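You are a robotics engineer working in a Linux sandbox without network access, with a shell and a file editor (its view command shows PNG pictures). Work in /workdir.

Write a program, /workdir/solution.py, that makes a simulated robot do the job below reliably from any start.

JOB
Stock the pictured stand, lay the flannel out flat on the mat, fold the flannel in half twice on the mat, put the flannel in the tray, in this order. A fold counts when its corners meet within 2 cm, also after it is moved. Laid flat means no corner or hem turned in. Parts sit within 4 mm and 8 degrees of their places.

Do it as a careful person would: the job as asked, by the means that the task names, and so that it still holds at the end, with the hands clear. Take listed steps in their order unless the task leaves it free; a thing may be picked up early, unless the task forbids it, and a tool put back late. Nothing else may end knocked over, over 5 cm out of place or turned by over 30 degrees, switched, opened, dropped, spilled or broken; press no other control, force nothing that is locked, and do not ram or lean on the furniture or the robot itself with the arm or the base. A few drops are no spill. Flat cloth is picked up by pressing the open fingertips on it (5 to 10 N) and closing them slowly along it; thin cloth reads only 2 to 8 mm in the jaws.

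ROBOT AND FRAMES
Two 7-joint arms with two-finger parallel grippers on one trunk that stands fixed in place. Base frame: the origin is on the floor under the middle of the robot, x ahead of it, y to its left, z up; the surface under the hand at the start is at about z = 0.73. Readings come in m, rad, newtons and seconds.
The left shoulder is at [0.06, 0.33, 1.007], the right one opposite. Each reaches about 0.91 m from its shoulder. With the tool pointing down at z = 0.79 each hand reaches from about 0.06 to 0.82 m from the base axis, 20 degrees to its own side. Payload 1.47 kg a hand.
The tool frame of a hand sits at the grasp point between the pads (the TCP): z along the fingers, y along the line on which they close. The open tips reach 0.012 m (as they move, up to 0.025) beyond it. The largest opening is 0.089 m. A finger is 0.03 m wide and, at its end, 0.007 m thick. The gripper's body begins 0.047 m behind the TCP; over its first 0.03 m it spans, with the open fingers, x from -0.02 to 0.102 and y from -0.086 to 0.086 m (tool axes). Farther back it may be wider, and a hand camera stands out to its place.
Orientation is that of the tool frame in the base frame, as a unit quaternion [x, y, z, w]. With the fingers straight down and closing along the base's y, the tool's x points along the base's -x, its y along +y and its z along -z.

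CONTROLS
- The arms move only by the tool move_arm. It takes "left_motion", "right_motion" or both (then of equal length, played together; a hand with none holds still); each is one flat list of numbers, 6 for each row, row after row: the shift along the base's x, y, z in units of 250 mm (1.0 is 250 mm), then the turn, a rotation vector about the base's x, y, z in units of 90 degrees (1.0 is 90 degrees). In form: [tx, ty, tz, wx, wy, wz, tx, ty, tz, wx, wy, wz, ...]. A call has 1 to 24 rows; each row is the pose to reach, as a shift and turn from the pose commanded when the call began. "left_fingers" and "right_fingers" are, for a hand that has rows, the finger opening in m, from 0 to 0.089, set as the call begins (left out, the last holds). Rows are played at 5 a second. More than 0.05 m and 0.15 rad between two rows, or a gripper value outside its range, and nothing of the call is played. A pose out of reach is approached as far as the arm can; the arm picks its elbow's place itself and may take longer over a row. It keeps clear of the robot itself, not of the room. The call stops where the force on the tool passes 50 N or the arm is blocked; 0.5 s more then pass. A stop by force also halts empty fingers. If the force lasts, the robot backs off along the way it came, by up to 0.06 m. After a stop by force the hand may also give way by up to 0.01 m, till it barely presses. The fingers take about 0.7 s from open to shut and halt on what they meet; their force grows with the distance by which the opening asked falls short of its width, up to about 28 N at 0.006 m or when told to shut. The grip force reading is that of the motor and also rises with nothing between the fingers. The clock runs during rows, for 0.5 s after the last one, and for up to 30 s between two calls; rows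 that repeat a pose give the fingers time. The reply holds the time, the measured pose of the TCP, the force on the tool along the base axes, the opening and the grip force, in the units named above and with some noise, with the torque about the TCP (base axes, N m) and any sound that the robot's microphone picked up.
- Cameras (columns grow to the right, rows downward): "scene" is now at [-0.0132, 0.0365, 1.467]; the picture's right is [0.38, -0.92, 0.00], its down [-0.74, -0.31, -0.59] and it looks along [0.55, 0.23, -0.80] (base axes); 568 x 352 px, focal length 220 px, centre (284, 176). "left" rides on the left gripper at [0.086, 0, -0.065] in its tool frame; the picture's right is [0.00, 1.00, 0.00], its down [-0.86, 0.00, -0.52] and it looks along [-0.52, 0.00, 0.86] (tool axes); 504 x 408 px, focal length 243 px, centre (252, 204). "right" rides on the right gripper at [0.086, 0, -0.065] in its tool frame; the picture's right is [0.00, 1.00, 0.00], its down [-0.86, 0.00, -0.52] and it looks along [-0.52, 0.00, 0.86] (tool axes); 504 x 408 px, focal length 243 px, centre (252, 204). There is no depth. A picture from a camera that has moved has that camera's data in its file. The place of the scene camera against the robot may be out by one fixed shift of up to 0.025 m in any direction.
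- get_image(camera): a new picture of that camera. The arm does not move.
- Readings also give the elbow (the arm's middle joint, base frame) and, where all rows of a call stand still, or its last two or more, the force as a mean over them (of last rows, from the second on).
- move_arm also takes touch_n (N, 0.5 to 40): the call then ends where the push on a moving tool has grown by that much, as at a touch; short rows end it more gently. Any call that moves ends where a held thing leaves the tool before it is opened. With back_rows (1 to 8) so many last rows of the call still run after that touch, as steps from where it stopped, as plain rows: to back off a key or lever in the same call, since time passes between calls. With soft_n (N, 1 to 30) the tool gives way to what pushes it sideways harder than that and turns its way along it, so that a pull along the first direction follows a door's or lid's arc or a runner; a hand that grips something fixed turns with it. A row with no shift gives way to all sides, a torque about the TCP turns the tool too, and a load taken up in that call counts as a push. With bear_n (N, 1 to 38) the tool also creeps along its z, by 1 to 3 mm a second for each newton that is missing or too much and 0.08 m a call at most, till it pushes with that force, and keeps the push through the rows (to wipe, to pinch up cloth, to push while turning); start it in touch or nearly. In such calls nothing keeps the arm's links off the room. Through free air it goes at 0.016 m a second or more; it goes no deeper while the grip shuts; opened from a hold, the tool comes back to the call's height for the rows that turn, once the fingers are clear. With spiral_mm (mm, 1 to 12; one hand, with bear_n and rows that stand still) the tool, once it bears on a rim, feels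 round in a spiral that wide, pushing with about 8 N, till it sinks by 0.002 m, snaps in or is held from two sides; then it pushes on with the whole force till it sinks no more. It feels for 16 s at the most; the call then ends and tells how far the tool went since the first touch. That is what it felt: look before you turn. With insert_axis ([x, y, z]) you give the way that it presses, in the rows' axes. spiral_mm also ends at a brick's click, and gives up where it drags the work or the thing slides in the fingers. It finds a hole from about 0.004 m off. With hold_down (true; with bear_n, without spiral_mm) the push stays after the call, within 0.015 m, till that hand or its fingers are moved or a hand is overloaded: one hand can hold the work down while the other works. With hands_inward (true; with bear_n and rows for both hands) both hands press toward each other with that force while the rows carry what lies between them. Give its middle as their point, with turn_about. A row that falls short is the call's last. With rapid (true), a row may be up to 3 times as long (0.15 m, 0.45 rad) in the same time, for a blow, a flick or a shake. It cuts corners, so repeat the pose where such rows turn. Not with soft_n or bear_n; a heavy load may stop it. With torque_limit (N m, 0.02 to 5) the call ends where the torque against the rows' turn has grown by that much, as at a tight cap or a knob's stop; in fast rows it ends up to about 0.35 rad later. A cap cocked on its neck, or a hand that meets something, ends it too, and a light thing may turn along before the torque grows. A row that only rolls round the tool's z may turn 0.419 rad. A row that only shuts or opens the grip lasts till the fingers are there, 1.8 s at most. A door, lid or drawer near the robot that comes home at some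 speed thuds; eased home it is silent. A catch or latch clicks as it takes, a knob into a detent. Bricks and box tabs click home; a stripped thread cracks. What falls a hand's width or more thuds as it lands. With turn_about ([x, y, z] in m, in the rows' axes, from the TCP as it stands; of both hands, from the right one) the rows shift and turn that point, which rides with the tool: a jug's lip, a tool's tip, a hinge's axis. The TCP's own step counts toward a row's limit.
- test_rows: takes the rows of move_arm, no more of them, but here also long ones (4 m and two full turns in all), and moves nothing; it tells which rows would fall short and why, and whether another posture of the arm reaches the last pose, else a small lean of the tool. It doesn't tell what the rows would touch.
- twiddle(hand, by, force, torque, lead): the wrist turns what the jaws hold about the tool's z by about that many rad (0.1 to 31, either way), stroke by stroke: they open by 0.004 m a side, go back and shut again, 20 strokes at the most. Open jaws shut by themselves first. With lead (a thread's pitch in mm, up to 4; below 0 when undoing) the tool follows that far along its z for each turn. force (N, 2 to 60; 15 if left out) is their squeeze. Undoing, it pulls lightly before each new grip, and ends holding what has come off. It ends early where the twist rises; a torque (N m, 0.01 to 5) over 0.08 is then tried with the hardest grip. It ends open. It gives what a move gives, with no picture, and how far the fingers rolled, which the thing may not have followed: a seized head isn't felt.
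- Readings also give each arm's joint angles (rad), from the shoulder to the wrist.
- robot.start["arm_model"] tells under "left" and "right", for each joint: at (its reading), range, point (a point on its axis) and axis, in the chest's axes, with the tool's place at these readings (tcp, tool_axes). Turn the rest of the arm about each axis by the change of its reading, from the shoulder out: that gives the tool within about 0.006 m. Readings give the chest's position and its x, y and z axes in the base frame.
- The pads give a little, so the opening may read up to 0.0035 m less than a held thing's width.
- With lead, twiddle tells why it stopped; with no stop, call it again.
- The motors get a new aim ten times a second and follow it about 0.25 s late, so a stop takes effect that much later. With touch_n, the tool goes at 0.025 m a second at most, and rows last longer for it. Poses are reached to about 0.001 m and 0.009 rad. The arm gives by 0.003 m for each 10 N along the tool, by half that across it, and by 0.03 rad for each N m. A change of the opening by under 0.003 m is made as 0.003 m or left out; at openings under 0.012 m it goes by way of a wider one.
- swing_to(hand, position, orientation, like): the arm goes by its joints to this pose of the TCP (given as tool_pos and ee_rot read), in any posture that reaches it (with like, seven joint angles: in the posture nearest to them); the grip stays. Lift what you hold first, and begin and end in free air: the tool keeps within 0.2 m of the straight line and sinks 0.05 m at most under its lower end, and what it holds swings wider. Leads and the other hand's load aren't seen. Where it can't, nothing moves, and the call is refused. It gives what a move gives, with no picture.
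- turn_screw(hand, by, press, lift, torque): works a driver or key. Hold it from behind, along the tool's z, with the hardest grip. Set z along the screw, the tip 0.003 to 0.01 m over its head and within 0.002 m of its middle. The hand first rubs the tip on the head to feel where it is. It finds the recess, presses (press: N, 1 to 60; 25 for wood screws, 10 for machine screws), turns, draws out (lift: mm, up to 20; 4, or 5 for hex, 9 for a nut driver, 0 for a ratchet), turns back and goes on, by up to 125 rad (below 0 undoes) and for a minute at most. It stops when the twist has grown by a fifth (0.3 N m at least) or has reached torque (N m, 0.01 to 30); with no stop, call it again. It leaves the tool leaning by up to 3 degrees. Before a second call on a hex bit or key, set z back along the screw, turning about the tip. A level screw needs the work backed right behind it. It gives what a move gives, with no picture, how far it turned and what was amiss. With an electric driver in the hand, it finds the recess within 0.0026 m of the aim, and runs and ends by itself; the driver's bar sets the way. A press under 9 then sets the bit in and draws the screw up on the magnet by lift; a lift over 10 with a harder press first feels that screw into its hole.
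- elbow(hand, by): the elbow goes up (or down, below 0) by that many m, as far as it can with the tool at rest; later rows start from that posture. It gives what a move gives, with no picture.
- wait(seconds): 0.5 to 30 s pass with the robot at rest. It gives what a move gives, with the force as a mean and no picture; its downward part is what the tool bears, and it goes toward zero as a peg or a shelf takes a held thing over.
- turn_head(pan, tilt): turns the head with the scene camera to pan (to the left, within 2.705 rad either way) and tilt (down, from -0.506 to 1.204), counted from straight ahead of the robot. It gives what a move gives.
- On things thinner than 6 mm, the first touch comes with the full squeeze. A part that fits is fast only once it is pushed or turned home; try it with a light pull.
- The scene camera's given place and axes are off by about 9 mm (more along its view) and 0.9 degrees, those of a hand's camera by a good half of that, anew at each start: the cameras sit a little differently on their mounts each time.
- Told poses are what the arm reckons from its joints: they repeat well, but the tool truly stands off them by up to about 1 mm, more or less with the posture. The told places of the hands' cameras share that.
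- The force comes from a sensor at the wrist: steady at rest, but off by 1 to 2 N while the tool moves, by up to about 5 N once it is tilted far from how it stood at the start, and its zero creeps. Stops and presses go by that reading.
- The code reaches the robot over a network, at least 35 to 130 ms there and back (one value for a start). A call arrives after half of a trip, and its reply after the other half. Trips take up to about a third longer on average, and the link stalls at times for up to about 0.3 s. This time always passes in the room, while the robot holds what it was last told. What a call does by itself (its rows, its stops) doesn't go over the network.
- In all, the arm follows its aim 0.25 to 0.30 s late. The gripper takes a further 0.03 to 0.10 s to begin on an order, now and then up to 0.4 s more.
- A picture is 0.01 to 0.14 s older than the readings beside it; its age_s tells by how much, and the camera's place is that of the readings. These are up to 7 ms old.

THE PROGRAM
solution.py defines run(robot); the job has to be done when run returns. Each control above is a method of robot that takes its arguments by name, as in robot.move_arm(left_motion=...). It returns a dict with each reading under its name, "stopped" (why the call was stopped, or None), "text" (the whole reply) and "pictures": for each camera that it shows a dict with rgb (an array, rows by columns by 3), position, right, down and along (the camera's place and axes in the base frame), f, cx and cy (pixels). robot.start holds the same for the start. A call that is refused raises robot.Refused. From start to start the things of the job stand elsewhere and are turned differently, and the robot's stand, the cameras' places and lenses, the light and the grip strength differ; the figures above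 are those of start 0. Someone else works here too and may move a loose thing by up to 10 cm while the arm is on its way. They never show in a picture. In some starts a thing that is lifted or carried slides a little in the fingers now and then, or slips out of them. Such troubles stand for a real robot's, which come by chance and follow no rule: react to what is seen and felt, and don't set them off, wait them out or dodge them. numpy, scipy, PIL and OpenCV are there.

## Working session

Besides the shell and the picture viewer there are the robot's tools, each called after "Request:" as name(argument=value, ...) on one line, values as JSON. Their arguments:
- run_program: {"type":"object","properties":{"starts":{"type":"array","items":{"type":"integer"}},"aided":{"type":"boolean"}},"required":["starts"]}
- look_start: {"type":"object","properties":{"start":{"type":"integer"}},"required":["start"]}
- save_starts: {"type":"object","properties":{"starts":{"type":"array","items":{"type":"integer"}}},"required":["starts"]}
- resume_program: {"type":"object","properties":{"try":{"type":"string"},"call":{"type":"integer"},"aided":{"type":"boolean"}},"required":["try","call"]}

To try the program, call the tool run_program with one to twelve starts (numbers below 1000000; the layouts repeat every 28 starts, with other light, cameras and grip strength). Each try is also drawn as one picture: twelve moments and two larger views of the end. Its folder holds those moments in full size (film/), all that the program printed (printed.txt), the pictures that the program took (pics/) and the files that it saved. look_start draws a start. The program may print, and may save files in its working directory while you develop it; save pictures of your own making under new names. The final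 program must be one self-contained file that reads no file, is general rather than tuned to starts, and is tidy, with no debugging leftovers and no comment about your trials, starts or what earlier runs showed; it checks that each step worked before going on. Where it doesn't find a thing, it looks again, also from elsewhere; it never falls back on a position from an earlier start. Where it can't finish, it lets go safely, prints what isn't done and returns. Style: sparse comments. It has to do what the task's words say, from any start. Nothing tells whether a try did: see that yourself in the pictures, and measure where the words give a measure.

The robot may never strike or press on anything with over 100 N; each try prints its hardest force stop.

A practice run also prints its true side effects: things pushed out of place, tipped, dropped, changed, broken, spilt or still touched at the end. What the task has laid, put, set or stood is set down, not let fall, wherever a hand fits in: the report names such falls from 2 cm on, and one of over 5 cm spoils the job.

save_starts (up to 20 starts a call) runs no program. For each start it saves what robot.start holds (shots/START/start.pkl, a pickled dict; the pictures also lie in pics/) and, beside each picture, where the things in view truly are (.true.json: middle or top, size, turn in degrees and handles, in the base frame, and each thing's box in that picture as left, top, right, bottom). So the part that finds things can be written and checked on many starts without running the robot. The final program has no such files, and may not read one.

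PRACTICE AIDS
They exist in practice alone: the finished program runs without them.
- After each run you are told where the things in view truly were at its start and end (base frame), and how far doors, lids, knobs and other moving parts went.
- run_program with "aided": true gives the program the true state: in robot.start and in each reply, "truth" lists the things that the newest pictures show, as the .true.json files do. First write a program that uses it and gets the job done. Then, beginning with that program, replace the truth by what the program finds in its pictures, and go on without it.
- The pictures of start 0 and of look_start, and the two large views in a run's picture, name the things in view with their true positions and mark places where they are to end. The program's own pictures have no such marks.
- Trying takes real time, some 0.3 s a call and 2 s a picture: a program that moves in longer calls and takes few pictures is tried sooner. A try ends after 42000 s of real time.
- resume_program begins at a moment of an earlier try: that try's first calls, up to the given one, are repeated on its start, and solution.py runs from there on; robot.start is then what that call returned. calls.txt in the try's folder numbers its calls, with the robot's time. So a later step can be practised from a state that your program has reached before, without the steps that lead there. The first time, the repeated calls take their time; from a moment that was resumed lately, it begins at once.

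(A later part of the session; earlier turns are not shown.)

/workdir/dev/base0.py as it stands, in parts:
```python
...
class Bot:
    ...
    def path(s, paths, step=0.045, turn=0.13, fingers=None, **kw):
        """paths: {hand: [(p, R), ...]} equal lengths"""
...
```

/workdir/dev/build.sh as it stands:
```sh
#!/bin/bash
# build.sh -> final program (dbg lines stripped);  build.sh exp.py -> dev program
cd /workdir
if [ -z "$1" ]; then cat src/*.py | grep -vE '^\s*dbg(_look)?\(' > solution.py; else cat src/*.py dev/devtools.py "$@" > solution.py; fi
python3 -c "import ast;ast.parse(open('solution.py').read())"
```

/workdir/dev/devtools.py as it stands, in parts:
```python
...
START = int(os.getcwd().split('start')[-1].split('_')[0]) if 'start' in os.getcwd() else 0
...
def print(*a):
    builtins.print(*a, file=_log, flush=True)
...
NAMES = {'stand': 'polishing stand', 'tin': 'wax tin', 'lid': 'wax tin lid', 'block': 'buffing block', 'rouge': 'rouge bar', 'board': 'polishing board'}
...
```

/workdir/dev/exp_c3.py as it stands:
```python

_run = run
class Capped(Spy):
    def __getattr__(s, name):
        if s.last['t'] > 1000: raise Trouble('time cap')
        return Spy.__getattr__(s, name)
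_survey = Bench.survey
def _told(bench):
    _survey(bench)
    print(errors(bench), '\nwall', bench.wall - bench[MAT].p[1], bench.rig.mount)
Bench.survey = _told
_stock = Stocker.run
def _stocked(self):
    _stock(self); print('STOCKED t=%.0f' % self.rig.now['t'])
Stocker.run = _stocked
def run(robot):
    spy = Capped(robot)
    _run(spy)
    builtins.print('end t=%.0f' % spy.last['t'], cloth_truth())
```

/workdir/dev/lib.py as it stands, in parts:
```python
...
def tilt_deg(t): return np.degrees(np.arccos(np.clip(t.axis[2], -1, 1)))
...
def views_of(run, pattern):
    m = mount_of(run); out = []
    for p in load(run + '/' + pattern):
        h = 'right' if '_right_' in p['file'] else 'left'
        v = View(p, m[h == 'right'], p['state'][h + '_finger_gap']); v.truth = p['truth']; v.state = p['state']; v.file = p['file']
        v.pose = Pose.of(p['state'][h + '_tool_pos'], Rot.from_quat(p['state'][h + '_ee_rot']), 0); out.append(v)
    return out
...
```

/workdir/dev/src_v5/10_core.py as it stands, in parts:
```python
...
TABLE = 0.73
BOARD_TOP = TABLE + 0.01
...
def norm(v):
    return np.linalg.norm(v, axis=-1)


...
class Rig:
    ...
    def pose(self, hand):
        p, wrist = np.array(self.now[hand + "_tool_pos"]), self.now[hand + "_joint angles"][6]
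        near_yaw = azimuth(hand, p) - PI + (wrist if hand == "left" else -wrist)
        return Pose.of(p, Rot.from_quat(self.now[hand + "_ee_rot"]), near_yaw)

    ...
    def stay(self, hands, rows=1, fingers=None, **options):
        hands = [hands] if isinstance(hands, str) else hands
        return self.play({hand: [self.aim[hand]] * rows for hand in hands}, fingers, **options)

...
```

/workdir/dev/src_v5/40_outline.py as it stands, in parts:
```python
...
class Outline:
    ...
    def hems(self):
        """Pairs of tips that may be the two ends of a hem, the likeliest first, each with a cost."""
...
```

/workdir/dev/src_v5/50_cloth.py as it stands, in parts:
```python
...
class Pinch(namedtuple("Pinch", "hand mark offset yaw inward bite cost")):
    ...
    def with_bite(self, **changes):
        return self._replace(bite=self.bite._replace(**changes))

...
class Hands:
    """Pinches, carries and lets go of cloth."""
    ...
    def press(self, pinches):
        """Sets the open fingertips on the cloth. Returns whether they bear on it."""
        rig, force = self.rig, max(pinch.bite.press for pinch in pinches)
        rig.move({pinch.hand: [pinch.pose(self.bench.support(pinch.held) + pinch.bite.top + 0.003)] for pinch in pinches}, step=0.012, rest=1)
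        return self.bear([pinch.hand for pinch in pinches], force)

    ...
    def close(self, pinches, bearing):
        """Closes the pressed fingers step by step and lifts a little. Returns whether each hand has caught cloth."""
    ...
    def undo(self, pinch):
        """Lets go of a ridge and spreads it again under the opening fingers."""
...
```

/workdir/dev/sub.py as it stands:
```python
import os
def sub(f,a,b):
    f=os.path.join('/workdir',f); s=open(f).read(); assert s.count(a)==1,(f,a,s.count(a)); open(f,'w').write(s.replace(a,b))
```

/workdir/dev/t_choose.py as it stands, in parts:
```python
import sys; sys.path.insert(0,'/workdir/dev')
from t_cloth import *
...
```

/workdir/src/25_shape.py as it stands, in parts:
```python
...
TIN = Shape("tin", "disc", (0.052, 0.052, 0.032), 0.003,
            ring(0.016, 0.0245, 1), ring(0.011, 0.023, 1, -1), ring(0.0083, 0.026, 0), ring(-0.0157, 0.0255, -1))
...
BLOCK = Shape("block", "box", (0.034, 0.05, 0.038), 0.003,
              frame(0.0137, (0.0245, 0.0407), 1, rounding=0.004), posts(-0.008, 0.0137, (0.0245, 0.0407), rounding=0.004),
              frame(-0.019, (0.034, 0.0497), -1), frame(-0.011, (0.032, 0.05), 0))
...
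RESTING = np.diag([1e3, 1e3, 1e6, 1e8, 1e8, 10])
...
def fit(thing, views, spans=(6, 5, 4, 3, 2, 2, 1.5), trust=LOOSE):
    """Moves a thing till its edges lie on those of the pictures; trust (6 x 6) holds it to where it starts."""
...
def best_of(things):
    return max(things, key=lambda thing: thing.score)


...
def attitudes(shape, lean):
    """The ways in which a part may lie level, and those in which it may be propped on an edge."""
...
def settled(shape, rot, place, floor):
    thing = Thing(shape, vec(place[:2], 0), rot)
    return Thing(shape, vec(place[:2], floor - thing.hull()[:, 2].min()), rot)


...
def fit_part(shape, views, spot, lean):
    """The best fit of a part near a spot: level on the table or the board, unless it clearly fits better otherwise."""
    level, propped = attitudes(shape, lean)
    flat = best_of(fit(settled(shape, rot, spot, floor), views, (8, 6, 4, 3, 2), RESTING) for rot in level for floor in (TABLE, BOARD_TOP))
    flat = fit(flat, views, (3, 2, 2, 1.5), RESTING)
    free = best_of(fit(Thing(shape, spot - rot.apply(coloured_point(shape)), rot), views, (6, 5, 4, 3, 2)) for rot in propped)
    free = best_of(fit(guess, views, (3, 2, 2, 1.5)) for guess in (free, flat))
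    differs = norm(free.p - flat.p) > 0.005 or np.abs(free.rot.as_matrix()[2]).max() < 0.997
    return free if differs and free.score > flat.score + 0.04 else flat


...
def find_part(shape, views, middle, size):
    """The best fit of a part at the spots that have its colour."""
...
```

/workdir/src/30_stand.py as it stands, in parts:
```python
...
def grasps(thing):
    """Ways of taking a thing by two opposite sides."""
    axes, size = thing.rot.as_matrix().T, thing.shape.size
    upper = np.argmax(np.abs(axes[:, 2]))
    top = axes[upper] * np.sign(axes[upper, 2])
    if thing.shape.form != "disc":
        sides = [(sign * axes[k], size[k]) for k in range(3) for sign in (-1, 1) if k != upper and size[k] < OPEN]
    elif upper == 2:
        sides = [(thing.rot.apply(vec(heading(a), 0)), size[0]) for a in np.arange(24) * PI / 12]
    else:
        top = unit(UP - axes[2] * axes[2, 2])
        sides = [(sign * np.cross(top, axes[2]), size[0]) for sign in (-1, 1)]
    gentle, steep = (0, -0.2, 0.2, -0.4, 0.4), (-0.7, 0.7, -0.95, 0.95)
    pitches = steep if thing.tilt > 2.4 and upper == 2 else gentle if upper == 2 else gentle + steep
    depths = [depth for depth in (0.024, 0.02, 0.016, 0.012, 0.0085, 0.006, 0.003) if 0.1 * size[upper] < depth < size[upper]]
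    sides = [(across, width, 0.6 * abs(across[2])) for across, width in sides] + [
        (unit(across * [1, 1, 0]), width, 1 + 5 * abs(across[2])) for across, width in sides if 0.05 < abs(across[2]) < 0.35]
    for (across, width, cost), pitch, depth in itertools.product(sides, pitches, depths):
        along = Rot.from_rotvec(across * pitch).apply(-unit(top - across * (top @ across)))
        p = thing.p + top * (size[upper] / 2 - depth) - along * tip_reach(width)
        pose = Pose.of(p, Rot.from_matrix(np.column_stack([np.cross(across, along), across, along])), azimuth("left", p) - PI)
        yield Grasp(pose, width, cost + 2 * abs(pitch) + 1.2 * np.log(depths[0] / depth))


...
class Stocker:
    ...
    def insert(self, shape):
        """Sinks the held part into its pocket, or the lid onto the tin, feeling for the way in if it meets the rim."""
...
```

```bash
cd /workdir; python3 - <<'EOF'
import sys; sys.path.insert(0,'/workdir/dev')
from sub import sub
sub('src/30_stand.py','''    gentle, steep = (0, -0.2, 0.2, -0.4, 0.4), (-0.7, 0.7, -0.95, 0.95)
    pitches = steep if thing.tilt > 2.4 and upper == 2 else gentle if upper == 2 else gentle + steep
''','''    pitches = (0, -0.2, 0.2, -0.4, 0.4) + ((-0.7, 0.7, -0.95, 0.95) if thing.tilt > 0.7 else ())
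''')
EOF
cat > dev/t_flip2.py <<'EOF'
import sys; sys.path.insert(0,'/workdir/dev')
from t_choose import *
for run in sorted(glob.glob('/workdir/runs/045_*')+glob.glob('/workdir/runs/035_*'))[int(sys.argv[1])::2]:
    V=views_of(run,'p*left_*.pkl'); out=[]
    for k,v in enumerate(V):
        if not v.file.endswith('_take.pkl') or k<2: continue
        vs=V[k-2:k]
        for sh in (TIN,BLOCK):
            T=v.truth.get(NAMES[sh.name])
            if not T or norm((np.array(T['centre'])-v.pose.p)[:2])>.03 or (sh is TIN and 'wax tin lid' in v.truth and out): continue
            spot=np.array(T['centre'])+[0,0,.005]
            lv,_=attitudes(sh,.45)
            sc={}
            for rot in lv:
                f=fit(best_of(fit(settled(sh,rot,spot,fl),vs,(8,6,4,3,2),RESTING) for fl in (TABLE,BOARD_TOP)),vs,(3,2,2,1.5),RESTING); key=int(round(tilt_deg(f)/90))*90; sc[key]=max(sc.get(key,0),round(float(f.score),2))
            t=find_part(sh,vs,np.array(T['centre'])+[.005,.005,0],.34)
            out.append('%s T%d got %d %.2f %s'%(sh.name,T['tilt'],tilt_deg(t),t.score,sc))
    print(run[-12:],' | '.join(out),flush=True)
EOF
(python3 dev/t_flip2.py 0 > /tmp/a0 & python3 dev/t_flip2.py 1 > /tmp/a1; wait); cat /tmp/a0 /tmp/a1 | cut -c1-220
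```

```text
/035_start56 tin T0 got 0 0.86 {0: 0.86, 90: 0.48, 180: 0.67} | block T16 got 22 0.70 {0: 0.5, 90: 0.48, 180: 0.51}
/035_start59 tin T0 got 0 0.81 {0: 0.81, 90: 0.48, 180: 0.7} | block T0 got 0 0.76 {0: 0.77, 90: 0.52, 180: 0.53}
/035_start61 tin T0 got 0 0.88 {0: 0.87, 90: 0.49, 180: 0.71} | block T0 got 0 0.88 {0: 0.88, 90: 0.52, 180: 0.62}
/035_start65 tin T0 got 0 0.88 {0: 0.88, 90: 0.54, 180: 0.77} | block T0 got 0 0.87 {0: 0.87, 90: 0.54, 180: 0.66}
/035_start67 tin T0 got 0 0.84 {0: 0.84, 90: 0.48, 180: 0.68} | block T0 got 0 0.86 {0: 0.86, 90: 0.45, 180: 0.57}
/035_start70 tin T0 got 0 0.88 {0: 0.88, 90: 0.56, 180: 0.65} | block T0 got 0 0.84 {0: 0.84, 90: 0.52, 180: 0.61}
045_start280 tin T0 got 0 0.71 {0: 0.71, 90: 0.47, 180: 0.63} | block T16 got 22 0.68 {0: 0.46, 90: 0.45, 180: 0.49}
045_start287 tin T17 got 16 0.87 {0: 0.53, 90: 0.48, 180: 0.5} | block T0 got 0 0.83 {0: 0.83, 90: 0.56, 180: 0.58}
045_start291 tin T0 got 0 0.75 {0: 0.75, 90: 0.45, 180: 0.63} | block T0 got 0 0.74 {0: 0.74, 90: 0.5, 180: 0.52}
045_start294 tin T18 got 17 0.85 {0: 0.58, 90: 0.46, 180: 0.58} | block T0 got 0 0.84 {0: 0.84, 90: 0.54, 180: 0.59}
045_start299 tin T0 got 0 0.87 {0: 0.87, 90: 0.52, 180: 0.77} | block T0 got 0 0.86 {0: 0.86, 90: 0.55, 180: 0.64}
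045_start304 tin T0 got 0 0.90 {0: 0.9, 90: 0.54, 180: 0.77} | block T0 got 0 0.85 {0: 0.85, 90: 0.51, 180: 0.61} | block T0 got 0 0.84 {0: 0.84, 90: 0.5, 180: 0.6}
/035_start57 tin T0 got 0 0.85 {0: 0.85, 90: 0.48, 180: 0.69} | block T0 got 0 0.86 {0: 0.86, 90: 0.56, 180: 0.62}
/035_start60 tin T0 got 0 0.82 {0: 0.82, 90: 0.52, 180: 0.7}
/035_start64 tin T0 got 0 0.88 {0: 0.87, 90: 0.49, 180: 0.75} | block T0 got 0 0.87 {0: 0.87, 90: 0.52, 180: 0.62} | block T0 got 11 0.63 {0: 0.47, 90: 0.48, 180: 0.45}
/035_start66 tin T0 got 0 0.78 {0: 0.77, 90: 0.46, 180: 0.63} | block T0 got 0 0.77 {0: 0.77, 90: 0.46, 180: 0.55}
/035_start69 tin T20 got 19 0.84 {0: 0.63, 90: 0.52, 180: 0.6}
/035_start74 tin T0 got 0 0.84 {0: 0.83, 90: 0.46, 180: 0.71} | block T0 got 0 0.79 {0: 0.79, 90: 0.53, 180: 0.53}
045_start283 tin T0 got 0 0.77 {0: 0.77, 90: 0.45, 180: 0.57}
045_start290 tin T0 got 0 0.84 {0: 0.85, 90: 0.48, 180: 0.67} | block T0 got 0 0.77 {0: 0.77, 90: 0.52, 180: 0.54}
045_start293 tin T20 got 19 0.81 {0: 0.6, 90: 0.51, 180: 0.56} | block T20 got 13 0.70 {0: 0.56, 90: 0.53, 180: 0.53}
045_start298 tin T0 got 0 0.86 {0: 0.86, 90: 0.52, 180: 0.76} | block T0 got 0 0.84 {0: 0.84, 90: 0.55, 180: 0.63}
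045_start301 tin T0 got 0 0.77 {0: 0.76, 90: 0.46, 180: 0.69} | block T17 got 54 0.55 {0: 0.49, 90: 0.43, 180: 0.48} | block T0 got 0 0.79 {0: 0.79, 90: 0.47, 180: 0.48}
045_start307 tin T16 got 19 0.71 {0: 0.51, 90: 0.5, 180: 0.59} | block T0 got 0 0.71 {0: 0.71, 90: 0.51, 180: 0.55}
```

```bash
cd /workdir; python3 - <<'EOF'
import sys; sys.path.insert(0,'/workdir/dev')
from sub import sub
sub('src/25_shape.py','''    flat = best_of(fit(settled(shape, rot, spot, floor), views, (8, 6, 4, 3, 2), RESTING) for rot in level for floor in (TABLE, BOARD_TOP))
    flat = fit(flat, views, (3, 2, 2, 1.5), RESTING)
''','''    flats = [fit(settled(shape, rot, spot, floor), views, (8, 6, 4, 3, 2), RESTING) for rot in level for floor in (TABLE, BOARD_TOP)]
    flat = fit(max(flats, key=lambda thing: thing.score - 0.08 * (thing.tilt > 2)), views, (3, 2, 2, 1.5), RESTING)
''')
EOF
dev/build.sh dev/exp_stock.py
```

```text
(no output)
```

Request:
resume_program(try="045_start283", call=58, aided=true)

```text
start 283: the program ran to its end; ended at 394 s after 204 calls; force stops 0; side effects: none; picture: runs/047_start283/film.png
truly, at the start (base frame, m): polishing stand middle [0.586, 0.549, 0.751], turned 43.0 degrees; wax tin middle [0.429, 0.472, 0.756], turned -113.0 degrees; buffing block middle [0.282, 0.49, 0.759], turned 106.0 degrees; rouge bar middle [0.247, 0.432, 0.757], turned 57.0 degrees; wax tin lid middle [0.31, 0.637, 0.745], turned 153.0 degrees; flannel middle [0.465, 0.219, 0.754], its own corners [[0.339, 0.211, 0.735], [0.4, 0.179, 0.731], [0.556, 0.175, 0.731], [0.456, 0.347, 0.731]], 21% lying open; mat top [0.45, 0.195, 0.73], turned -90.0 degrees; cloth tray top [0.372, -0.139, 0.734], turned -96.0 degrees; leaflet middle [0.692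, 0.118, 0.863], turned -97.0 degrees; tray middle [0.372, -0.139, 0.741], turned -96.0 degrees; polishing board middle [0.442, 0.546, 0.735], turned -87.0 degrees
truly, at the end (base frame, m): polishing stand middle [0.552, 0.571, 0.751], turned 67.0 degrees; wax tin middle [0.529, 0.52, 0.764], turned 93.0 degrees; buffing block middle [0.556, 0.58, 0.767], turned 67.0 degrees; rouge bar middle [0.579, 0.634, 0.775], turned 67.0 degrees; wax tin lid middle [0.529, 0.52, 0.779], turned 159.0 degrees; flannel middle [0.464, 0.219, 0.754], its own corners [[0.339, 0.211, 0.735], [0.4, 0.179, 0.731], [0.556, 0.175, 0.731], [0.455, 0.347, 0.732]], 21% lying open; cloth tray top [0.372, -0.139, 0.734], turned -96.0 degrees; polishing board middle [0.442, 0.546, 0.735], turned -87.0 degrees; tray middle [0.372, -0.139, 0.741], turned -96.0 degrees
```

```bash
cd /workdir; tail -n +11 runs/047_start283/log.txt | cut -c1-200
```

```text
inspect stand 0.9244053176379207 [[ 1.   0.5 -0.4] t0.0/0 y-0.3]
inspect tin 0.7641359384342181 [[ 0.1  0.1 -1.1] t180.0/180]
grasp tin False [0.4583 0.3751 0.7583] -3.141594885016771 [ 0.95 -0.  ] 0.052 2.3979455844847033
last look 0.6814966547974038 [1.4054 0.3333 0.1156] [[ 1.5  0.4 -1. ] t179.0/180]
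gripped 0.0519 [-0.1  -0.47  0.17]
in hand tin 0.8621362186978284 [-0.4613 -0.3312  1.3231] [[ 1.  -0.  -1.7] t179.3/180]
inspect tin 0.5137466833553869 [[-129.5    3.5   -9.1] t90.0/90]
inspect tin 0.6456337858444342 [[ 0.9  0.9 -0.4] t90.0/90]
grasp tin False [0.3881 0.4866 0.785 ] -3.1260024929940733 [0.9499 0.0148] 0.052 2.256580190707035
last look 0.7250641013167676 [ 0.6004 -0.3103 -0.0658] [[ 1.5  0.6 -0.5] t90.0/90]
gripped 0.0519 [ 0.14 -0.17  0.08]
in hand tin 0.6055769682985684 [ 0.1708 -0.4905  0.0981] [[ 1.   0.7 -0.5] t90.4/90]
inspect tin 0.7874779325157494 [[0.6 0.4 0.4] t0.0/0]
grasp tin True [0.4056 0.4854 0.7794] -2.6179953285430737 [-0. -0.] 0.052 0.49098182156306175
last look 0.8363465535327427 [-0.1697  0.3352  0.1537] [[0.4 0.7 0.5] t0.7/0]
gripped 0.0507 [0.11 0.   0.17]
in hand tin 0.8771351662959599 [-0.035   0.1046  0.4266] [[ 0.4 -0.1  0.2] t0.2/0]
check stand 0.9047672979243675 [-0.1531 -0.2936 -0.0322] [[ 0.8  0.2 -0.4] t0.0/0 y-0.2]
in hand tin 0.8724991531653699 [ 0.229  -0.0476 -0.1861] [[ 0.9  0.7 -0.1] t0.1/0]
lowered tin 0.0004932723832650199 [0.2 0.3 0. ]
check stand 0.9298323532284027 [0.3584 0.1974 0.5199] [[1.2 0.4 0.1] t0.0/0 y-0.3]
sits tin 0.9125007376701475 [-0.0765  0.4678  0.6527] 0.5078226006758141 [[ 1.  -0.   0.1] t0.0/0]
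inspect lid 0.7470696107391622 [[0.8 0.6 0.8] t0.0/0]
grasp lid True [0.3108 0.6376 0.7652] -1.0471967415774968 [ 0. -0.] 0.055 0.0040378437509654645
last look 0.8660143160409634 [-0.3952  0.3679  0.0119] [[0.4 1.  0.8] t0.1/0]
gripped 0.0549 [ 0.11  0.12 -0.03]
in hand lid 0.8952722258484862 [-0.4004  0.3026  0.5598] [[-0.4  0.1 -1. ] t0.4/0]
check stand 0.9099004756362363 [-0.6852 -0.0786 -0.3398] [[ 0.5  0.3 -0.2] t0.1/0 y-0.2]
in hand lid 0.8179305191753843 [ 0.0154  0.0815 -0.1403] [[ 0.2 -0.2 -0.1] t0.2/0]
lowered lid -6.795997180586433e-05 [0.3 0.2 0.6]
check stand 0.9087440385666998 [-0.2121 -0.0276 -0.023 ] [[ 0.3  0.3 -0.3] t0.1/0 y-0.3]
sits lid 0.8457155824738606 [-0.2196  0.1872  0.3658] 0.1575180465317361 [[ 0.2 -0.2 -0.8] t0.1/0]
lid touch -0.0007595952361880709
press 15 -0.0017595952361880718 [-3.58 -1.39 12.9 ] 
press 24 -0.0028595952361880617 [-7.85 -3.25 22.5 ] heard: snap
inspect block 0.7777427588639301 [[0.4 0.  0.8] t0.0/0 y-0.4]
grasp block True [0.2824 0.49   0.7823] -1.2984820846865155 [0. 0.] 0.05 0.27691008159974684
last look 0.8574755553675925 [ 0.0104  0.4    -0.018 ] [[0.4 0.4 0.8] t0.5/0 y-0.6]
gripped 0.0489 [-0.45 -0.04 -0.34]
in hand block 0.7943251920259496 [-0.2585  0.0929  1.025 ] [[ 0.6 -0.2 -0.6] t0.4/0 y-0.2]
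check stand 0.929024165543616 [1.4041 0.5813 0.1123] [[ 0.7  0.9 -0.1] t0.1/0 y-0.2]
in hand block 0.8015558409896903 [ 0.8118  0.1784 -0.9654] [[0.8 0.4 0.8] t0.6/0 y-0.1]
in hand block 0.7644344732042813 [-0.259  -0.0995 -0.1809] [[0.7 0.2 0.5] t0.0/0 y-0.1]
lowered block 0.0008697874367126213 [ 0.2  0.  -0.2]
check stand 0.8977789575544665 [-0.2209  0.0931 -0.0762] [[ 0.5  1.  -0.2] t0.1/0 y-0.2]
sits block 0.8089658506241425 [ 0.1225 -0.9987  0.3981] 0.10160789162929851 [[ 0.   0.2 -0.2] t0.1/0 y-0.2]
inspect rouge 0.8470575753996218 [[-0.1  0.1 -0.6] t0.0/0 y0.5]
grasp rouge True [0.2469 0.4321 0.7855] -2.137782117843704 [-0.  0.] 0.022 0.07501672280626248
last look 0.8404928270341169 [-0.0028  0.0655  0.0054] [[-0.1  0.2 -0.6] t0.5/0 y0.2]
gripped 0.0219 [ 0.32 -0.02 -0.25]
in hand rouge 0.832966159619492 [ 0.0887  0.1008 -0.259 ] [[ 0.2 -0.6 -1. ] t0.4/0 y0.3]
check stand 0.879190873798657 [-0.1208 -0.0112 -0.1559] [[ 0.3  1.  -0.4] t0.1/0 y-0.2]
in hand rouge 0.7552884670573865 [0.0491 0.1666 0.3732] [[ 0.4  0.  -1.9] t1.0/0 y0.4]
lowered rouge -0.0007743992172736247 [ 0.5 -0.1 -0.3]
check stand 0.8268199919333966 [0.2001 0.1162 0.2777] [[ 0.5  1.1 -0.1] t0.1/0 y-0.1]
sits rouge 0.8640126586452299 [ 0.5775  0.0741 -0.0035] 0.06710402784722545 [[0.1 0.1 0.5] t0.1/0 y-0.1]
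inspect stand 0.6890373310000109 [[ 0.6  0.8 -0.3] t0.0/0 y-0.2]
sits lid 0.7966349117509942 [-0.8203 -0.0695 -0.4413] 0.21820224270062125 [[1.6 0.3 0.2] t0.0/0]
sits block 0.8161960044736783 [ 0.0893 -0.5788  0.6382] 0.10709338865512168 [[ 0.1  0.1 -0.3] t0.0/0 y-0.2]
sits rouge 0.8715110846325128 [ 0.4482 -0.1408 -0.0657] 0.20440367307747512 [[ 0.2 -0.2  0.2] t0.0/0 y-0.2]
DONE 394.2
```

```bash
cd /workdir; cp src/*.py dev/src_v5/; cat > dev/exp_c4.py <<'EOF'

_layers = Hands.take_layers
def _forced(self, crease, hems):
    if START % 28 in (12, 16, 17) and not getattr(self, 'forced', 0):
        self.forced = 1
        pinch = hems.with_bite(gap=0.042)
        self.rig.stay(hems.hand, 1, fingers=0.042)
        print('FORCED')
        self.close([pinch], self.press([pinch]))
        self.undo(pinch)
    return _layers(self, crease, hems)
Hands.take_layers = _forced
EOF
sed -i 's/> 1000: raise/> 1100: raise/' dev/exp_c3.py; dev/build.sh dev/exp_c3.py dev/exp_c4.py; python3 -c "
import subprocess,sys
try:
    import pyflakes; print('pyflakes')
except Exception as e: print(e)"
```

```text
No module named 'pyflakes'
```

Request:
run_program(starts=[310,318,319,320,321,324,325,327,330,331,333,335], aided=true)

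```text
start 310: the program ran to its end; ended at 1100 s after 720 calls; force stops 0; side effects: cloth tray was pushed out of place; purple cloth is still touched; cloth tray was dropped, not set down; picture: runs/048_start310/film.png
truly, at the start (base frame, m): polishing stand middle [0.592, 0.573, 0.751], turned -136.0 degrees; wax tin middle [0.395, 0.549, 0.756], turned -3.0 degrees; buffing block middle [0.389, 0.421, 0.756], turned -62.0 degrees; rouge bar middle [0.267, 0.687, 0.741], turned 6.0 degrees; wax tin lid middle [0.273, 0.497, 0.745], turned 4.0 degrees; flannel middle [0.453, 0.226, 0.751], its own corners [[0.32, 0.219, 0.733], [0.379, 0.179, 0.731], [0.519, 0.161, 0.731], [0.471, 0.356, 0.731]], 28% lying open; mat top [0.45, 0.195, 0.73], turned -90.0 degrees; cloth tray top [0.437, -0.099, 0.734], turned -80.0 degrees; tray middle [0.437, -0.099, 0.741], turned -80.0 degrees
truly, at the end (base frame, m): polishing stand middle [0.551, 0.502, 0.751], turned -110.0 degrees; wax tin middle [0.57, 0.555, 0.764], turned 25.0 degrees; buffing block middle [0.548, 0.494, 0.767], turned -110.0 degrees; rouge bar middle [0.528, 0.438, 0.775], turned 70.0 degrees; wax tin lid middle [0.57, 0.555, 0.779], turned 14.0 degrees; flannel middle [0.424, 0.188, 0.744], its own corners [[0.268, 0.117, 0.737], [0.576, 0.141, 0.747], [0.591, 0.124, 0.739], [0.277, 0.113, 0.733]], 44% lying open; mat top [0.45, 0.195, 0.73], turned -90.0 degrees; cloth tray top [0.473, 0.071, 0.734], turned -95.0 degrees; tray middle [0.473, 0.071, 0.741], turned -95.0 degrees; polishing board middle [0.462, 0.459, 0.735], turned -76.0 degrees; leaflet middle [0.779, 0.24, 0.863], turned -90.0 degrees
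end t=1100 open 0.44 top 0.783 PAIRS 11 24 own 268,117,7 576,141,17 591,124,9 277,113,3

start 318: the program ran to its end; ended at 784 s after 506 calls; force stops 0; side effects: none; picture: runs/048_start318/film.png
truly, at the start (base frame, m): polishing stand middle [0.65, 0.664, 0.751], turned -51.0 degrees; wax tin middle [0.44, 0.584, 0.756], turned 99.0 degrees; buffing block middle [0.335, 0.614, 0.759], turned 164.0 degrees; rouge bar middle [0.5, 0.61, 0.767], turned 114.0 degrees; wax tin lid middle [0.339, 0.526, 0.741], turned 52.0 degrees; flannel middle [0.563, 0.304, 0.749], its own corners [[0.439, 0.368, 0.746], [0.483, 0.309, 0.731], [0.604, 0.194, 0.731], [0.647, 0.417, 0.731]], 30% lying open; mat top [0.5, 0.295, 0.73], turned -90.0 degrees; cloth tray top [0.469, -0.051, 0.734], turned -75.0 degrees; tray middle [0.469, -0.051, 0.741], turned -75.0 degrees; polishing board middle [0.487, 0.654, 0.735], turned -85.0 degrees
truly, at the end (base frame, m): polishing stand middle [0.61, 0.654, 0.751], turned -62.0 degrees; buffing block middle [0.615, 0.646, 0.767], turned 118.0 degrees; rouge bar middle [0.641, 0.594, 0.775], turned 118.0 degrees; wax tin lid middle [0.583, 0.703, 0.779], turned 50.0 degrees; flannel middle [0.466, -0.055, 0.738], its own corners [[0.547, -0.129, 0.735], [0.526, -0.125, 0.754], [0.553, -0.13, 0.738], [0.551, -0.125, 0.736]], 26% lying open; mat top [0.5, 0.295, 0.73], turned -90.0 degrees; cloth tray top [0.465, -0.05, 0.734], turned -85.0 degrees; tray middle [0.465, -0.05, 0.741], turned -85.0 degrees; polishing board middle [0.487, 0.654, 0.735], turned -85.0 degrees
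end t=784 open 0.26 top 0.754 ALL 32 own 547,-129,5 526,-125,24 553,-130,8 551,-125,6

start 319: the program ran to its end; ended at 1101 s after 734 calls; force stops 0; side effects: purple cloth is still touched; picture: runs/048_start319/film.png
truly, at the start (base frame, m): polishing stand middle [0.487, 0.754, 0.75], turned -57.0 degrees; wax tin middle [0.304, 0.59, 0.756], turned 176.0 degrees; buffing block middle [0.504, 0.589, 0.759], turned 116.0 degrees; rouge bar middle [0.262, 0.78, 0.741], turned 178.0 degrees; wax tin lid middle [0.326, 0.724, 0.745], turned 113.0 degrees; flannel middle [0.538, 0.325, 0.753], its own corners [[0.417, 0.348, 0.745], [0.469, 0.295, 0.731], [0.631, 0.265, 0.731], [0.558, 0.435, 0.735]], 19% lying open; mat top [0.45, 0.295, 0.73], turned -90.0 degrees; cloth tray top [0.47, 0.02, 0.734], turned -80.0 degrees; tray middle [0.47, 0.02, 0.741], turned -80.0 degrees
truly, at the end (base frame, m): flannel middle [0.39, 0.244, 0.735], its own corners [[0.469, 0.16, 0.733], [0.455, 0.169, 0.736], [0.456, 0.161, 0.731], [0.469, 0.166, 0.731]], 26% lying open; mat top [0.45, 0.295, 0.73], turned -90.0 degrees; tray middle [0.47, -0.019, 0.741], turned -90.0 degrees; polishing board middle [0.425, 0.641, 0.735], turned -90.0 degrees
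end t=1101 open 0.26 top 0.76 ALL 17 own 469,160,3 455,169,6 456,161,1 469,166,1

start 320: the program ran to its end; ended at 763 s after 490 calls; force stops 0; side effects: none; picture: runs/048_start320/film.png
truly, at the start (base frame, m): polishing stand middle [0.546, 0.595, 0.751], turned 61.0 degrees; wax tin middle [0.546, 0.438, 0.756], turned 180.0 degrees; buffing block middle [0.304, 0.421, 0.756], turned -12.0 degrees; rouge bar middle [0.373, 0.439, 0.767], turned 174.0 degrees; wax tin lid middle [0.29, 0.607, 0.745], turned 88.0 degrees; flannel middle [0.527, 0.182, 0.751], its own corners [[0.434, 0.247, 0.74], [0.448, 0.172, 0.731], [0.59, 0.1, 0.731], [0.574, 0.297, 0.731]], 20% lying open; mat top [0.45, 0.195, 0.73], turned -90.0 degrees; cloth tray top [0.436, -0.073, 0.734], turned -78.0 degrees; tray middle [0.436, -0.073, 0.741], turned -78.0 degrees; polishing board middle [0.408, 0.538, 0.735], turned -91.0 degrees; leaflet middle [0.766, 0.134, 0.863], turned -99.0 degrees
truly, at the end (base frame, m): polishing stand middle [0.513, 0.57, 0.751], turned 51.0 degrees; buffing block middle [0.518, 0.577, 0.767], turned 51.0 degrees; rouge bar middle [0.556, 0.622, 0.775], turned 139.0 degrees; wax tin lid middle [0.476, 0.526, 0.779], turned 94.0 degrees; flannel middle [0.426, -0.112, 0.738], its own corners [[0.507, -0.19, 0.735], [0.502, -0.187, 0.748], [0.509, -0.18, 0.747], [0.507, -0.176, 0.737]], 26% lying open; mat top [0.45, 0.195, 0.73], turned -90.0 degrees; cloth tray top [0.437, -0.112, 0.734], turned -90.0 degrees; polishing board middle [0.408, 0.538, 0.735], turned -91.0 degrees; tray middle [0.437, -0.112, 0.741], turned -90.0 degrees
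end t=763 open 0.26 top 0.755 ALL 16 own 507,-190,5 502,-187,18 509,-180,17 507,-176,7

start 321: the program ran to its end; ended at 1105 s after 704 calls; force stops 0; side effects: purple cloth is still touched; picture: runs/048_start321/film.png
truly, at the start (base frame, m): polishing stand middle [0.549, 0.441, 0.751], turned 107.0 degrees; wax tin middle [0.515, 0.638, 0.753], turned -19.0 degrees; buffing block middle [0.243, 0.655, 0.754], turned 135.0 degrees; rouge bar middle [0.374, 0.539, 0.767], turned 128.0 degrees; wax tin lid middle [0.396, 0.458, 0.745], turned -48.0 degrees; flannel middle [0.498, 0.21, 0.749], its own corners [[0.378, 0.275, 0.745], [0.407, 0.194, 0.731], [0.537, 0.125, 0.731], [0.553, 0.316, 0.731]], 26% lying open; mat top [0.45, 0.195, 0.73], turned -90.0 degrees; cloth tray top [0.4, -0.178, 0.734], turned -92.0 degrees; leaflet middle [0.716, 0.101, 0.863], turned -95.0 degrees; tray middle [0.4, -0.178, 0.741], turned -92.0 degrees; polishing board middle [0.422, 0.534, 0.735], turned -97.0 degrees
truly, at the end (base frame, m): polishing stand middle [0.51, 0.502, 0.751], turned 130.0 degrees; rouge bar middle [0.374, 0.539, 0.767], turned 128.0 degrees; wax tin lid middle [0.546, 0.46, 0.779], turned -53.0 degrees; flannel middle [0.441, 0.175, 0.734], its own corners [[0.601, 0.021, 0.731], [0.268, 0.041, 0.737], [0.281, 0.329, 0.739], [0.59, 0.304, 0.757]], 88% lying open; cloth tray top [0.4, -0.178, 0.734], turned -92.0 degrees; leaflet middle [0.746, 0.101, 0.863], turned -90.0 degrees; tray middle [0.4, -0.178, 0.741], turned -92.0 degrees; polishing board middle [0.422, 0.534, 0.735], turned -97.0 degrees
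end t=1104 open 0.88 top 0.766  own 601,21,1 268,41,7 281,329,9 590,304,27

start 324: the program ran to its end; ended at 585 s after 399 calls; force stops 0; side effects: none; picture: runs/048_start324/film.png
truly, at the start (base frame, m): polishing stand middle [0.577, 0.46, 0.751], turned 80.0 degrees; wax tin middle [0.347, 0.657, 0.753], turned -76.0 degrees; buffing block middle [0.459, 0.511, 0.759], turned -145.0 degrees; rouge bar middle [0.263, 0.474, 0.767], turned -171.0 degrees; wax tin lid middle [0.331, 0.52, 0.745], turned -134.0 degrees; flannel middle [0.444, 0.234, 0.754], its own corners [[0.322, 0.226, 0.731], [0.38, 0.192, 0.731], [0.534, 0.197, 0.731], [0.439, 0.359, 0.731]], 20% lying open; mat top [0.45, 0.195, 0.73], turned -90.0 degrees; cloth tray top [0.403, -0.084, 0.734], turned -73.0 degrees; polishing board middle [0.425, 0.538, 0.735], turned -93.0 degrees; tray middle [0.403, -0.084, 0.741], turned -73.0 degrees
truly, at the end (base frame, m): polishing stand middle [0.469, 0.596, 0.751], turned 11.0 degrees; wax tin middle [0.414, 0.585, 0.764], turned -81.0 degrees; buffing block middle [0.479, 0.598, 0.767], turned -169.0 degrees; rouge bar middle [0.536, 0.609, 0.775], turned -169.0 degrees; wax tin lid middle [0.414, 0.585, 0.779], turned -138.0 degrees; flannel middle [0.393, -0.118, 0.737], its own corners [[0.472, -0.194, 0.735], [0.478, -0.195, 0.737], [0.479, -0.195, 0.738], [0.461, -0.189, 0.752]], 26% lying open; mat top [0.45, 0.195, 0.73], turned -90.0 degrees; cloth tray top [0.402, -0.121, 0.734], turned -90.0 degrees; polishing board middle [0.426, 0.538, 0.735], turned -93.0 degrees; tray middle [0.402, -0.121, 0.741], turned -90.0 degrees
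end t=585 open 0.26 top 0.752 ALL 24 own 472,-194,5 478,-195,7 479,-195,8 461,-189,22

start 325: the program ran to its end; ended at 1100 s after 719 calls; force stops 0; side effects: purple cloth is still touched; picture: runs/048_start325/film.png
truly, at the start (base frame, m): polishing stand middle [0.578, 0.48, 0.751], turned 118.0 degrees; wax tin middle [0.455, 0.588, 0.756], turned -112.0 degrees; buffing block middle [0.334, 0.428, 0.759], turned -85.0 degrees; rouge bar middle [0.355, 0.522, 0.767], turned -83.0 degrees; wax tin lid middle [0.419, 0.426, 0.745], turned 175.0 degrees; flannel middle [0.489, 0.2, 0.75], its own corners [[0.366, 0.249, 0.736], [0.401, 0.192, 0.731], [0.538, 0.102, 0.731], [0.577, 0.315, 0.731]], 30% lying open; mat top [0.45, 0.195, 0.73], turned -90.0 degrees; cloth tray top [0.413, -0.128, 0.734], turned -98.0 degrees; polishing board middle [0.432, 0.526, 0.735], turned -94.0 degrees; tray middle [0.413, -0.128, 0.741], turned -98.0 degrees; leaflet middle [0.76, 0.108, 0.863], turned -81.0 degrees
truly, at the end (base frame, m): polishing stand middle [0.562, 0.508, 0.751], turned 95.0 degrees; buffing block middle [0.561, 0.518, 0.767], turned -85.0 degrees; rouge bar middle [0.557, 0.575, 0.775], turned -85.0 degrees; wax tin lid middle [0.567, 0.452, 0.779], turned -180.0 degrees; flannel middle [0.436, 0.162, 0.733], its own corners [[0.589, 0.08, 0.731], [0.27, 0.099, 0.735], [0.285, 0.073, 0.731], [0.606, 0.085, 0.731]], 50% lying open; mat top [0.45, 0.195, 0.73], turned -90.0 degrees; cloth tray top [0.413, -0.148, 0.734], turned -92.0 degrees; polishing board middle [0.432, 0.526, 0.735], turned -93.0 degrees; tray middle [0.413, -0.148, 0.741], turned -92.0 degrees
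end t=1100 open 0.5 top 0.747 PAIRS 18 30 own 589,80,1 270,99,5 285,73,1 606,85,1

start 327: the program ran to its end; ended at 364 s after 262 calls; force stops 0; side effects: none; picture: runs/048_start327/film.png
truly, at the start (base frame, m): polishing stand middle [0.572, 0.571, 0.751], turned 75.0 degrees; wax tin middle [0.44, 0.71, 0.756], turned 8.0 degrees; buffing block middle [0.39, 0.601, 0.759], turned -10.0 degrees; rouge bar middle [0.289, 0.55, 0.767], turned 152.0 degrees; wax tin lid middle [0.276, 0.694, 0.745], turned 57.0 degrees; flannel middle [0.528, 0.27, 0.754], its own corners [[0.41, 0.323, 0.735], [0.451, 0.265, 0.731], [0.589, 0.185, 0.731], [0.602, 0.365, 0.731]], 20% lying open; mat top [0.45, 0.295, 0.73], turned -90.0 degrees; cloth tray top [0.406, 0.062, 0.734], turned -92.0 degrees; tray middle [0.406, 0.062, 0.741], turned -92.0 degrees
truly, at the end (base frame, m): polishing stand middle [0.554, 0.609, 0.751], turned 75.0 degrees; buffing block middle [0.556, 0.617, 0.767], turned 75.0 degrees; wax tin lid middle [0.539, 0.554, 0.779], turned 58.0 degrees; flannel middle [0.288, 0.255, 0.74], its own corners [[0.284, 0.48, 0.731], [0.25, 0.223, 0.731], [0.206, 0.116, 0.731], [0.454, 0.231, 0.735]], 47% lying open; mat top [0.45, 0.295, 0.73], turned -90.0 degrees; cloth tray top [0.406, 0.021, 0.734], turned -89.0 degrees; polishing board middle [0.432, 0.623, 0.735], turned -87.0 degrees; tray middle [0.406, 0.021, 0.741], turned -89.0 degrees
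end t=364 open 0.47 top 0.776  own 284,480,1 250,223,1 206,116,1 454,231,5

start 330: the program ran to its end; ended at 751 s after 515 calls; force stops 0; side effects: none; picture: runs/048_start330/film.png
truly, at the start (base frame, m): polishing stand middle [0.606, 0.518, 0.751], turned -134.0 degrees; wax tin middle [0.446, 0.54, 0.754], turned -86.0 degrees; buffing block middle [0.292, 0.39, 0.755], turned -77.0 degrees; rouge bar middle [0.435, 0.456, 0.767], turned -171.0 degrees; wax tin lid middle [0.317, 0.488, 0.745], turned 132.0 degrees; flannel middle [0.44, 0.084, 0.749], its own corners [[0.307, 0.129, 0.734], [0.361, 0.061, 0.733], [0.498, 0.001, 0.731], [0.481, 0.194, 0.731]], 27% lying open; mat top [0.45, 0.145, 0.73], turned -90.0 degrees; cloth tray top [0.42, -0.125, 0.734], turned -101.0 degrees; polishing board middle [0.468, 0.429, 0.735], turned -81.0 degrees; tray middle [0.42, -0.125, 0.741], turned -101.0 degrees; leaflet middle [0.73, 0.031, 0.863], turned -97.0 degrees
truly, at the end (base frame, m): polishing stand middle [0.554, 0.473, 0.751], turned -123.0 degrees; buffing block middle [0.549, 0.466, 0.767], turned -123.0 degrees; rouge bar middle [0.517, 0.416, 0.775], turned -123.0 degrees; wax tin lid middle [0.584, 0.52, 0.779], turned 126.0 degrees; flannel middle [0.415, -0.161, 0.738], its own corners [[0.501, -0.229, 0.738], [0.503, -0.227, 0.737], [0.501, -0.235, 0.737], [0.494, -0.237, 0.735]], 26% lying open; mat top [0.45, 0.145, 0.73], turned -90.0 degrees; cloth tray top [0.421, -0.165, 0.734], turned -89.0 degrees; tray middle [0.421, -0.165, 0.741], turned -89.0 degrees; polishing board middle [0.469, 0.429, 0.735], turned -81.0 degrees
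end t=751 open 0.26 top 0.75 ALL 14 own 501,-229,8 503,-227,7 501,-235,7 494,-237,5

start 331: the program ran to its end; ended at 988 s after 690 calls; force stops 1, the hardest at 50 N; side effects: none; picture: runs/048_start331/film.png
truly, at the start (base frame, m): polishing stand middle [0.568, 0.613, 0.751], turned -121.0 degrees; wax tin middle [0.424, 0.594, 0.756], turned -88.0 degrees; buffing block middle [0.254, 0.454, 0.756], turned -148.0 degrees; rouge bar middle [0.511, 0.458, 0.767], turned -78.0 degrees; wax tin lid middle [0.414, 0.446, 0.745], turned 60.0 degrees; flannel middle [0.475, 0.246, 0.749], its own corners [[0.331, 0.265, 0.745], [0.385, 0.204, 0.731], [0.553, 0.174, 0.731], [0.542, 0.38, 0.731]], 28% lying open; mat top [0.45, 0.195, 0.73], turned -90.0 degrees; cloth tray top [0.397, -0.074, 0.734], turned -59.0 degrees; tray middle [0.397, -0.074, 0.741], turned -59.0 degrees; polishing board middle [0.43, 0.544, 0.735], turned -88.0 degrees
truly, at the end (base frame, m): polishing stand middle [0.521, 0.577, 0.751], turned -133.0 degrees; buffing block middle [0.516, 0.57, 0.767], turned -133.0 degrees; rouge bar middle [0.475, 0.528, 0.775], turned -43.0 degrees; wax tin lid middle [0.559, 0.618, 0.779], turned 63.0 degrees; flannel middle [0.388, -0.119, 0.738], its own corners [[0.482, -0.184, 0.737], [0.477, -0.183, 0.735], [0.479, -0.183, 0.744], [0.481, -0.178, 0.738]], 26% lying open; mat top [0.45, 0.195, 0.73], turned -90.0 degrees; cloth tray top [0.399, -0.114, 0.734], turned -81.0 degrees; polishing board middle [0.431, 0.544, 0.735], turned -88.0 degrees; tray middle [0.399, -0.114, 0.741], turned -81.0 degrees
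end t=988 open 0.26 top 0.751 ALL 9 own 482,-184,7 477,-183,5 479,-183,14 481,-178,8

start 333: the program ran to its end; ended at 1100 s after 765 calls; force stops 0; side effects: none; picture: runs/048_start333/film.png
truly, at the start (base frame, m): polishing stand middle [0.594, 0.561, 0.751], turned -80.0 degrees; wax tin middle [0.322, 0.442, 0.756], turned -27.0 degrees; buffing block middle [0.47, 0.442, 0.759], turned -103.0 degrees; rouge bar middle [0.372, 0.628, 0.767], turned 69.0 degrees; wax tin lid middle [0.277, 0.555, 0.744], turned -14.0 degrees; flannel middle [0.433, 0.182, 0.754], its own corners [[0.319, 0.221, 0.743], [0.352, 0.161, 0.731], [0.495, 0.105, 0.731], [0.474, 0.294, 0.737]], 19% lying open; mat top [0.45, 0.195, 0.73], turned -90.0 degrees; cloth tray top [0.415, -0.053, 0.734], turned -109.0 degrees; tray middle [0.415, -0.053, 0.741], turned -109.0 degrees; polishing board middle [0.443, 0.516, 0.735], turned -98.0 degrees; leaflet middle [0.808, 0.148, 0.863], turned -86.0 degrees
truly, at the end (base frame, m): polishing stand middle [0.567, 0.519, 0.751], turned -80.0 degrees; buffing block middle [0.568, 0.51, 0.767], turned -80.0 degrees; rouge bar middle [0.578, 0.452, 0.775], turned 99.0 degrees; flannel middle [0.51, 0.151, 0.738], its own corners [[0.347, 0.263, 0.731], [0.407, 0.101, 0.731], [0.638, 0.052, 0.733], [0.641, 0.299, 0.731]], 61% lying open; mat top [0.45, 0.195, 0.73], turned -90.0 degrees; cloth tray top [0.416, -0.088, 0.734], turned -91.0 degrees; leaflet middle [0.808, 0.148, 0.863], turned -86.0 degrees; tray middle [0.416, -0.088, 0.741], turned -91.0 degrees; polishing board middle [0.443, 0.516, 0.735], turned -98.0 degrees
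end t=1100 open 0.61 top 0.766  own 347,263,1 407,101,1 638,52,3 641,299,1

start 335: the program ran to its end; ended at 1101 s after 715 calls; force stops 0; side effects: purple cloth is still touched; picture: runs/048_start335/film.png
truly, at the start (base frame, m): polishing stand middle [0.437, 0.444, 0.751], turned -91.0 degrees; wax tin middle [0.244, 0.567, 0.752], turned 116.0 degrees; buffing block middle [0.259, 0.472, 0.759], turned 176.0 degrees; rouge bar middle [0.315, 0.452, 0.767], turned 91.0 degrees; wax tin lid middle [0.591, 0.55, 0.745], turned 24.0 degrees; flannel middle [0.46, 0.222, 0.75], its own corners [[0.332, 0.216, 0.731], [0.395, 0.187, 0.731], [0.548, 0.163, 0.731], [0.477, 0.352, 0.731]], 24% lying open; mat top [0.45, 0.195, 0.73], turned -90.0 degrees; cloth tray top [0.38, -0.036, 0.734], turned -88.0 degrees; tray middle [0.38, -0.036, 0.741], turned -88.0 degrees; leaflet middle [0.706, 0.125, 0.863], turned -75.0 degrees; polishing board middle [0.42, 0.523, 0.735], turned -99.0 degrees
truly, at the end (base frame, m): polishing stand middle [0.434, 0.499, 0.751], turned -92.0 degrees; wax tin middle [0.436, 0.555, 0.764], turned 114.0 degrees; buffing block middle [0.434, 0.49, 0.767], turned -92.0 degrees; rouge bar middle [0.432, 0.431, 0.775], turned 89.0 degrees; wax tin lid middle [0.436, 0.555, 0.779], turned 17.0 degrees; flannel middle [0.412, 0.222, 0.733], its own corners [[0.547, 0.061, 0.761], [0.563, 0.355, 0.731], [0.251, 0.394, 0.732], [0.256, 0.064, 0.744]], 95% lying open; mat top [0.45, 0.195, 0.73], turned -90.0 degrees; cloth tray top [0.383, -0.075, 0.734], turned -89.0 degrees; leaflet middle [0.751, 0.135, 0.863], turned -82.0 degrees; tray middle [0.383, -0.075, 0.741], turned -89.0 degrees; polishing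 board middle [0.42, 0.523, 0.735], turned -99.0 degrees
end t=1102 open 0.95 top 0.761  own 547,61,31 563,355,1 251,394,2 256,64,14
```

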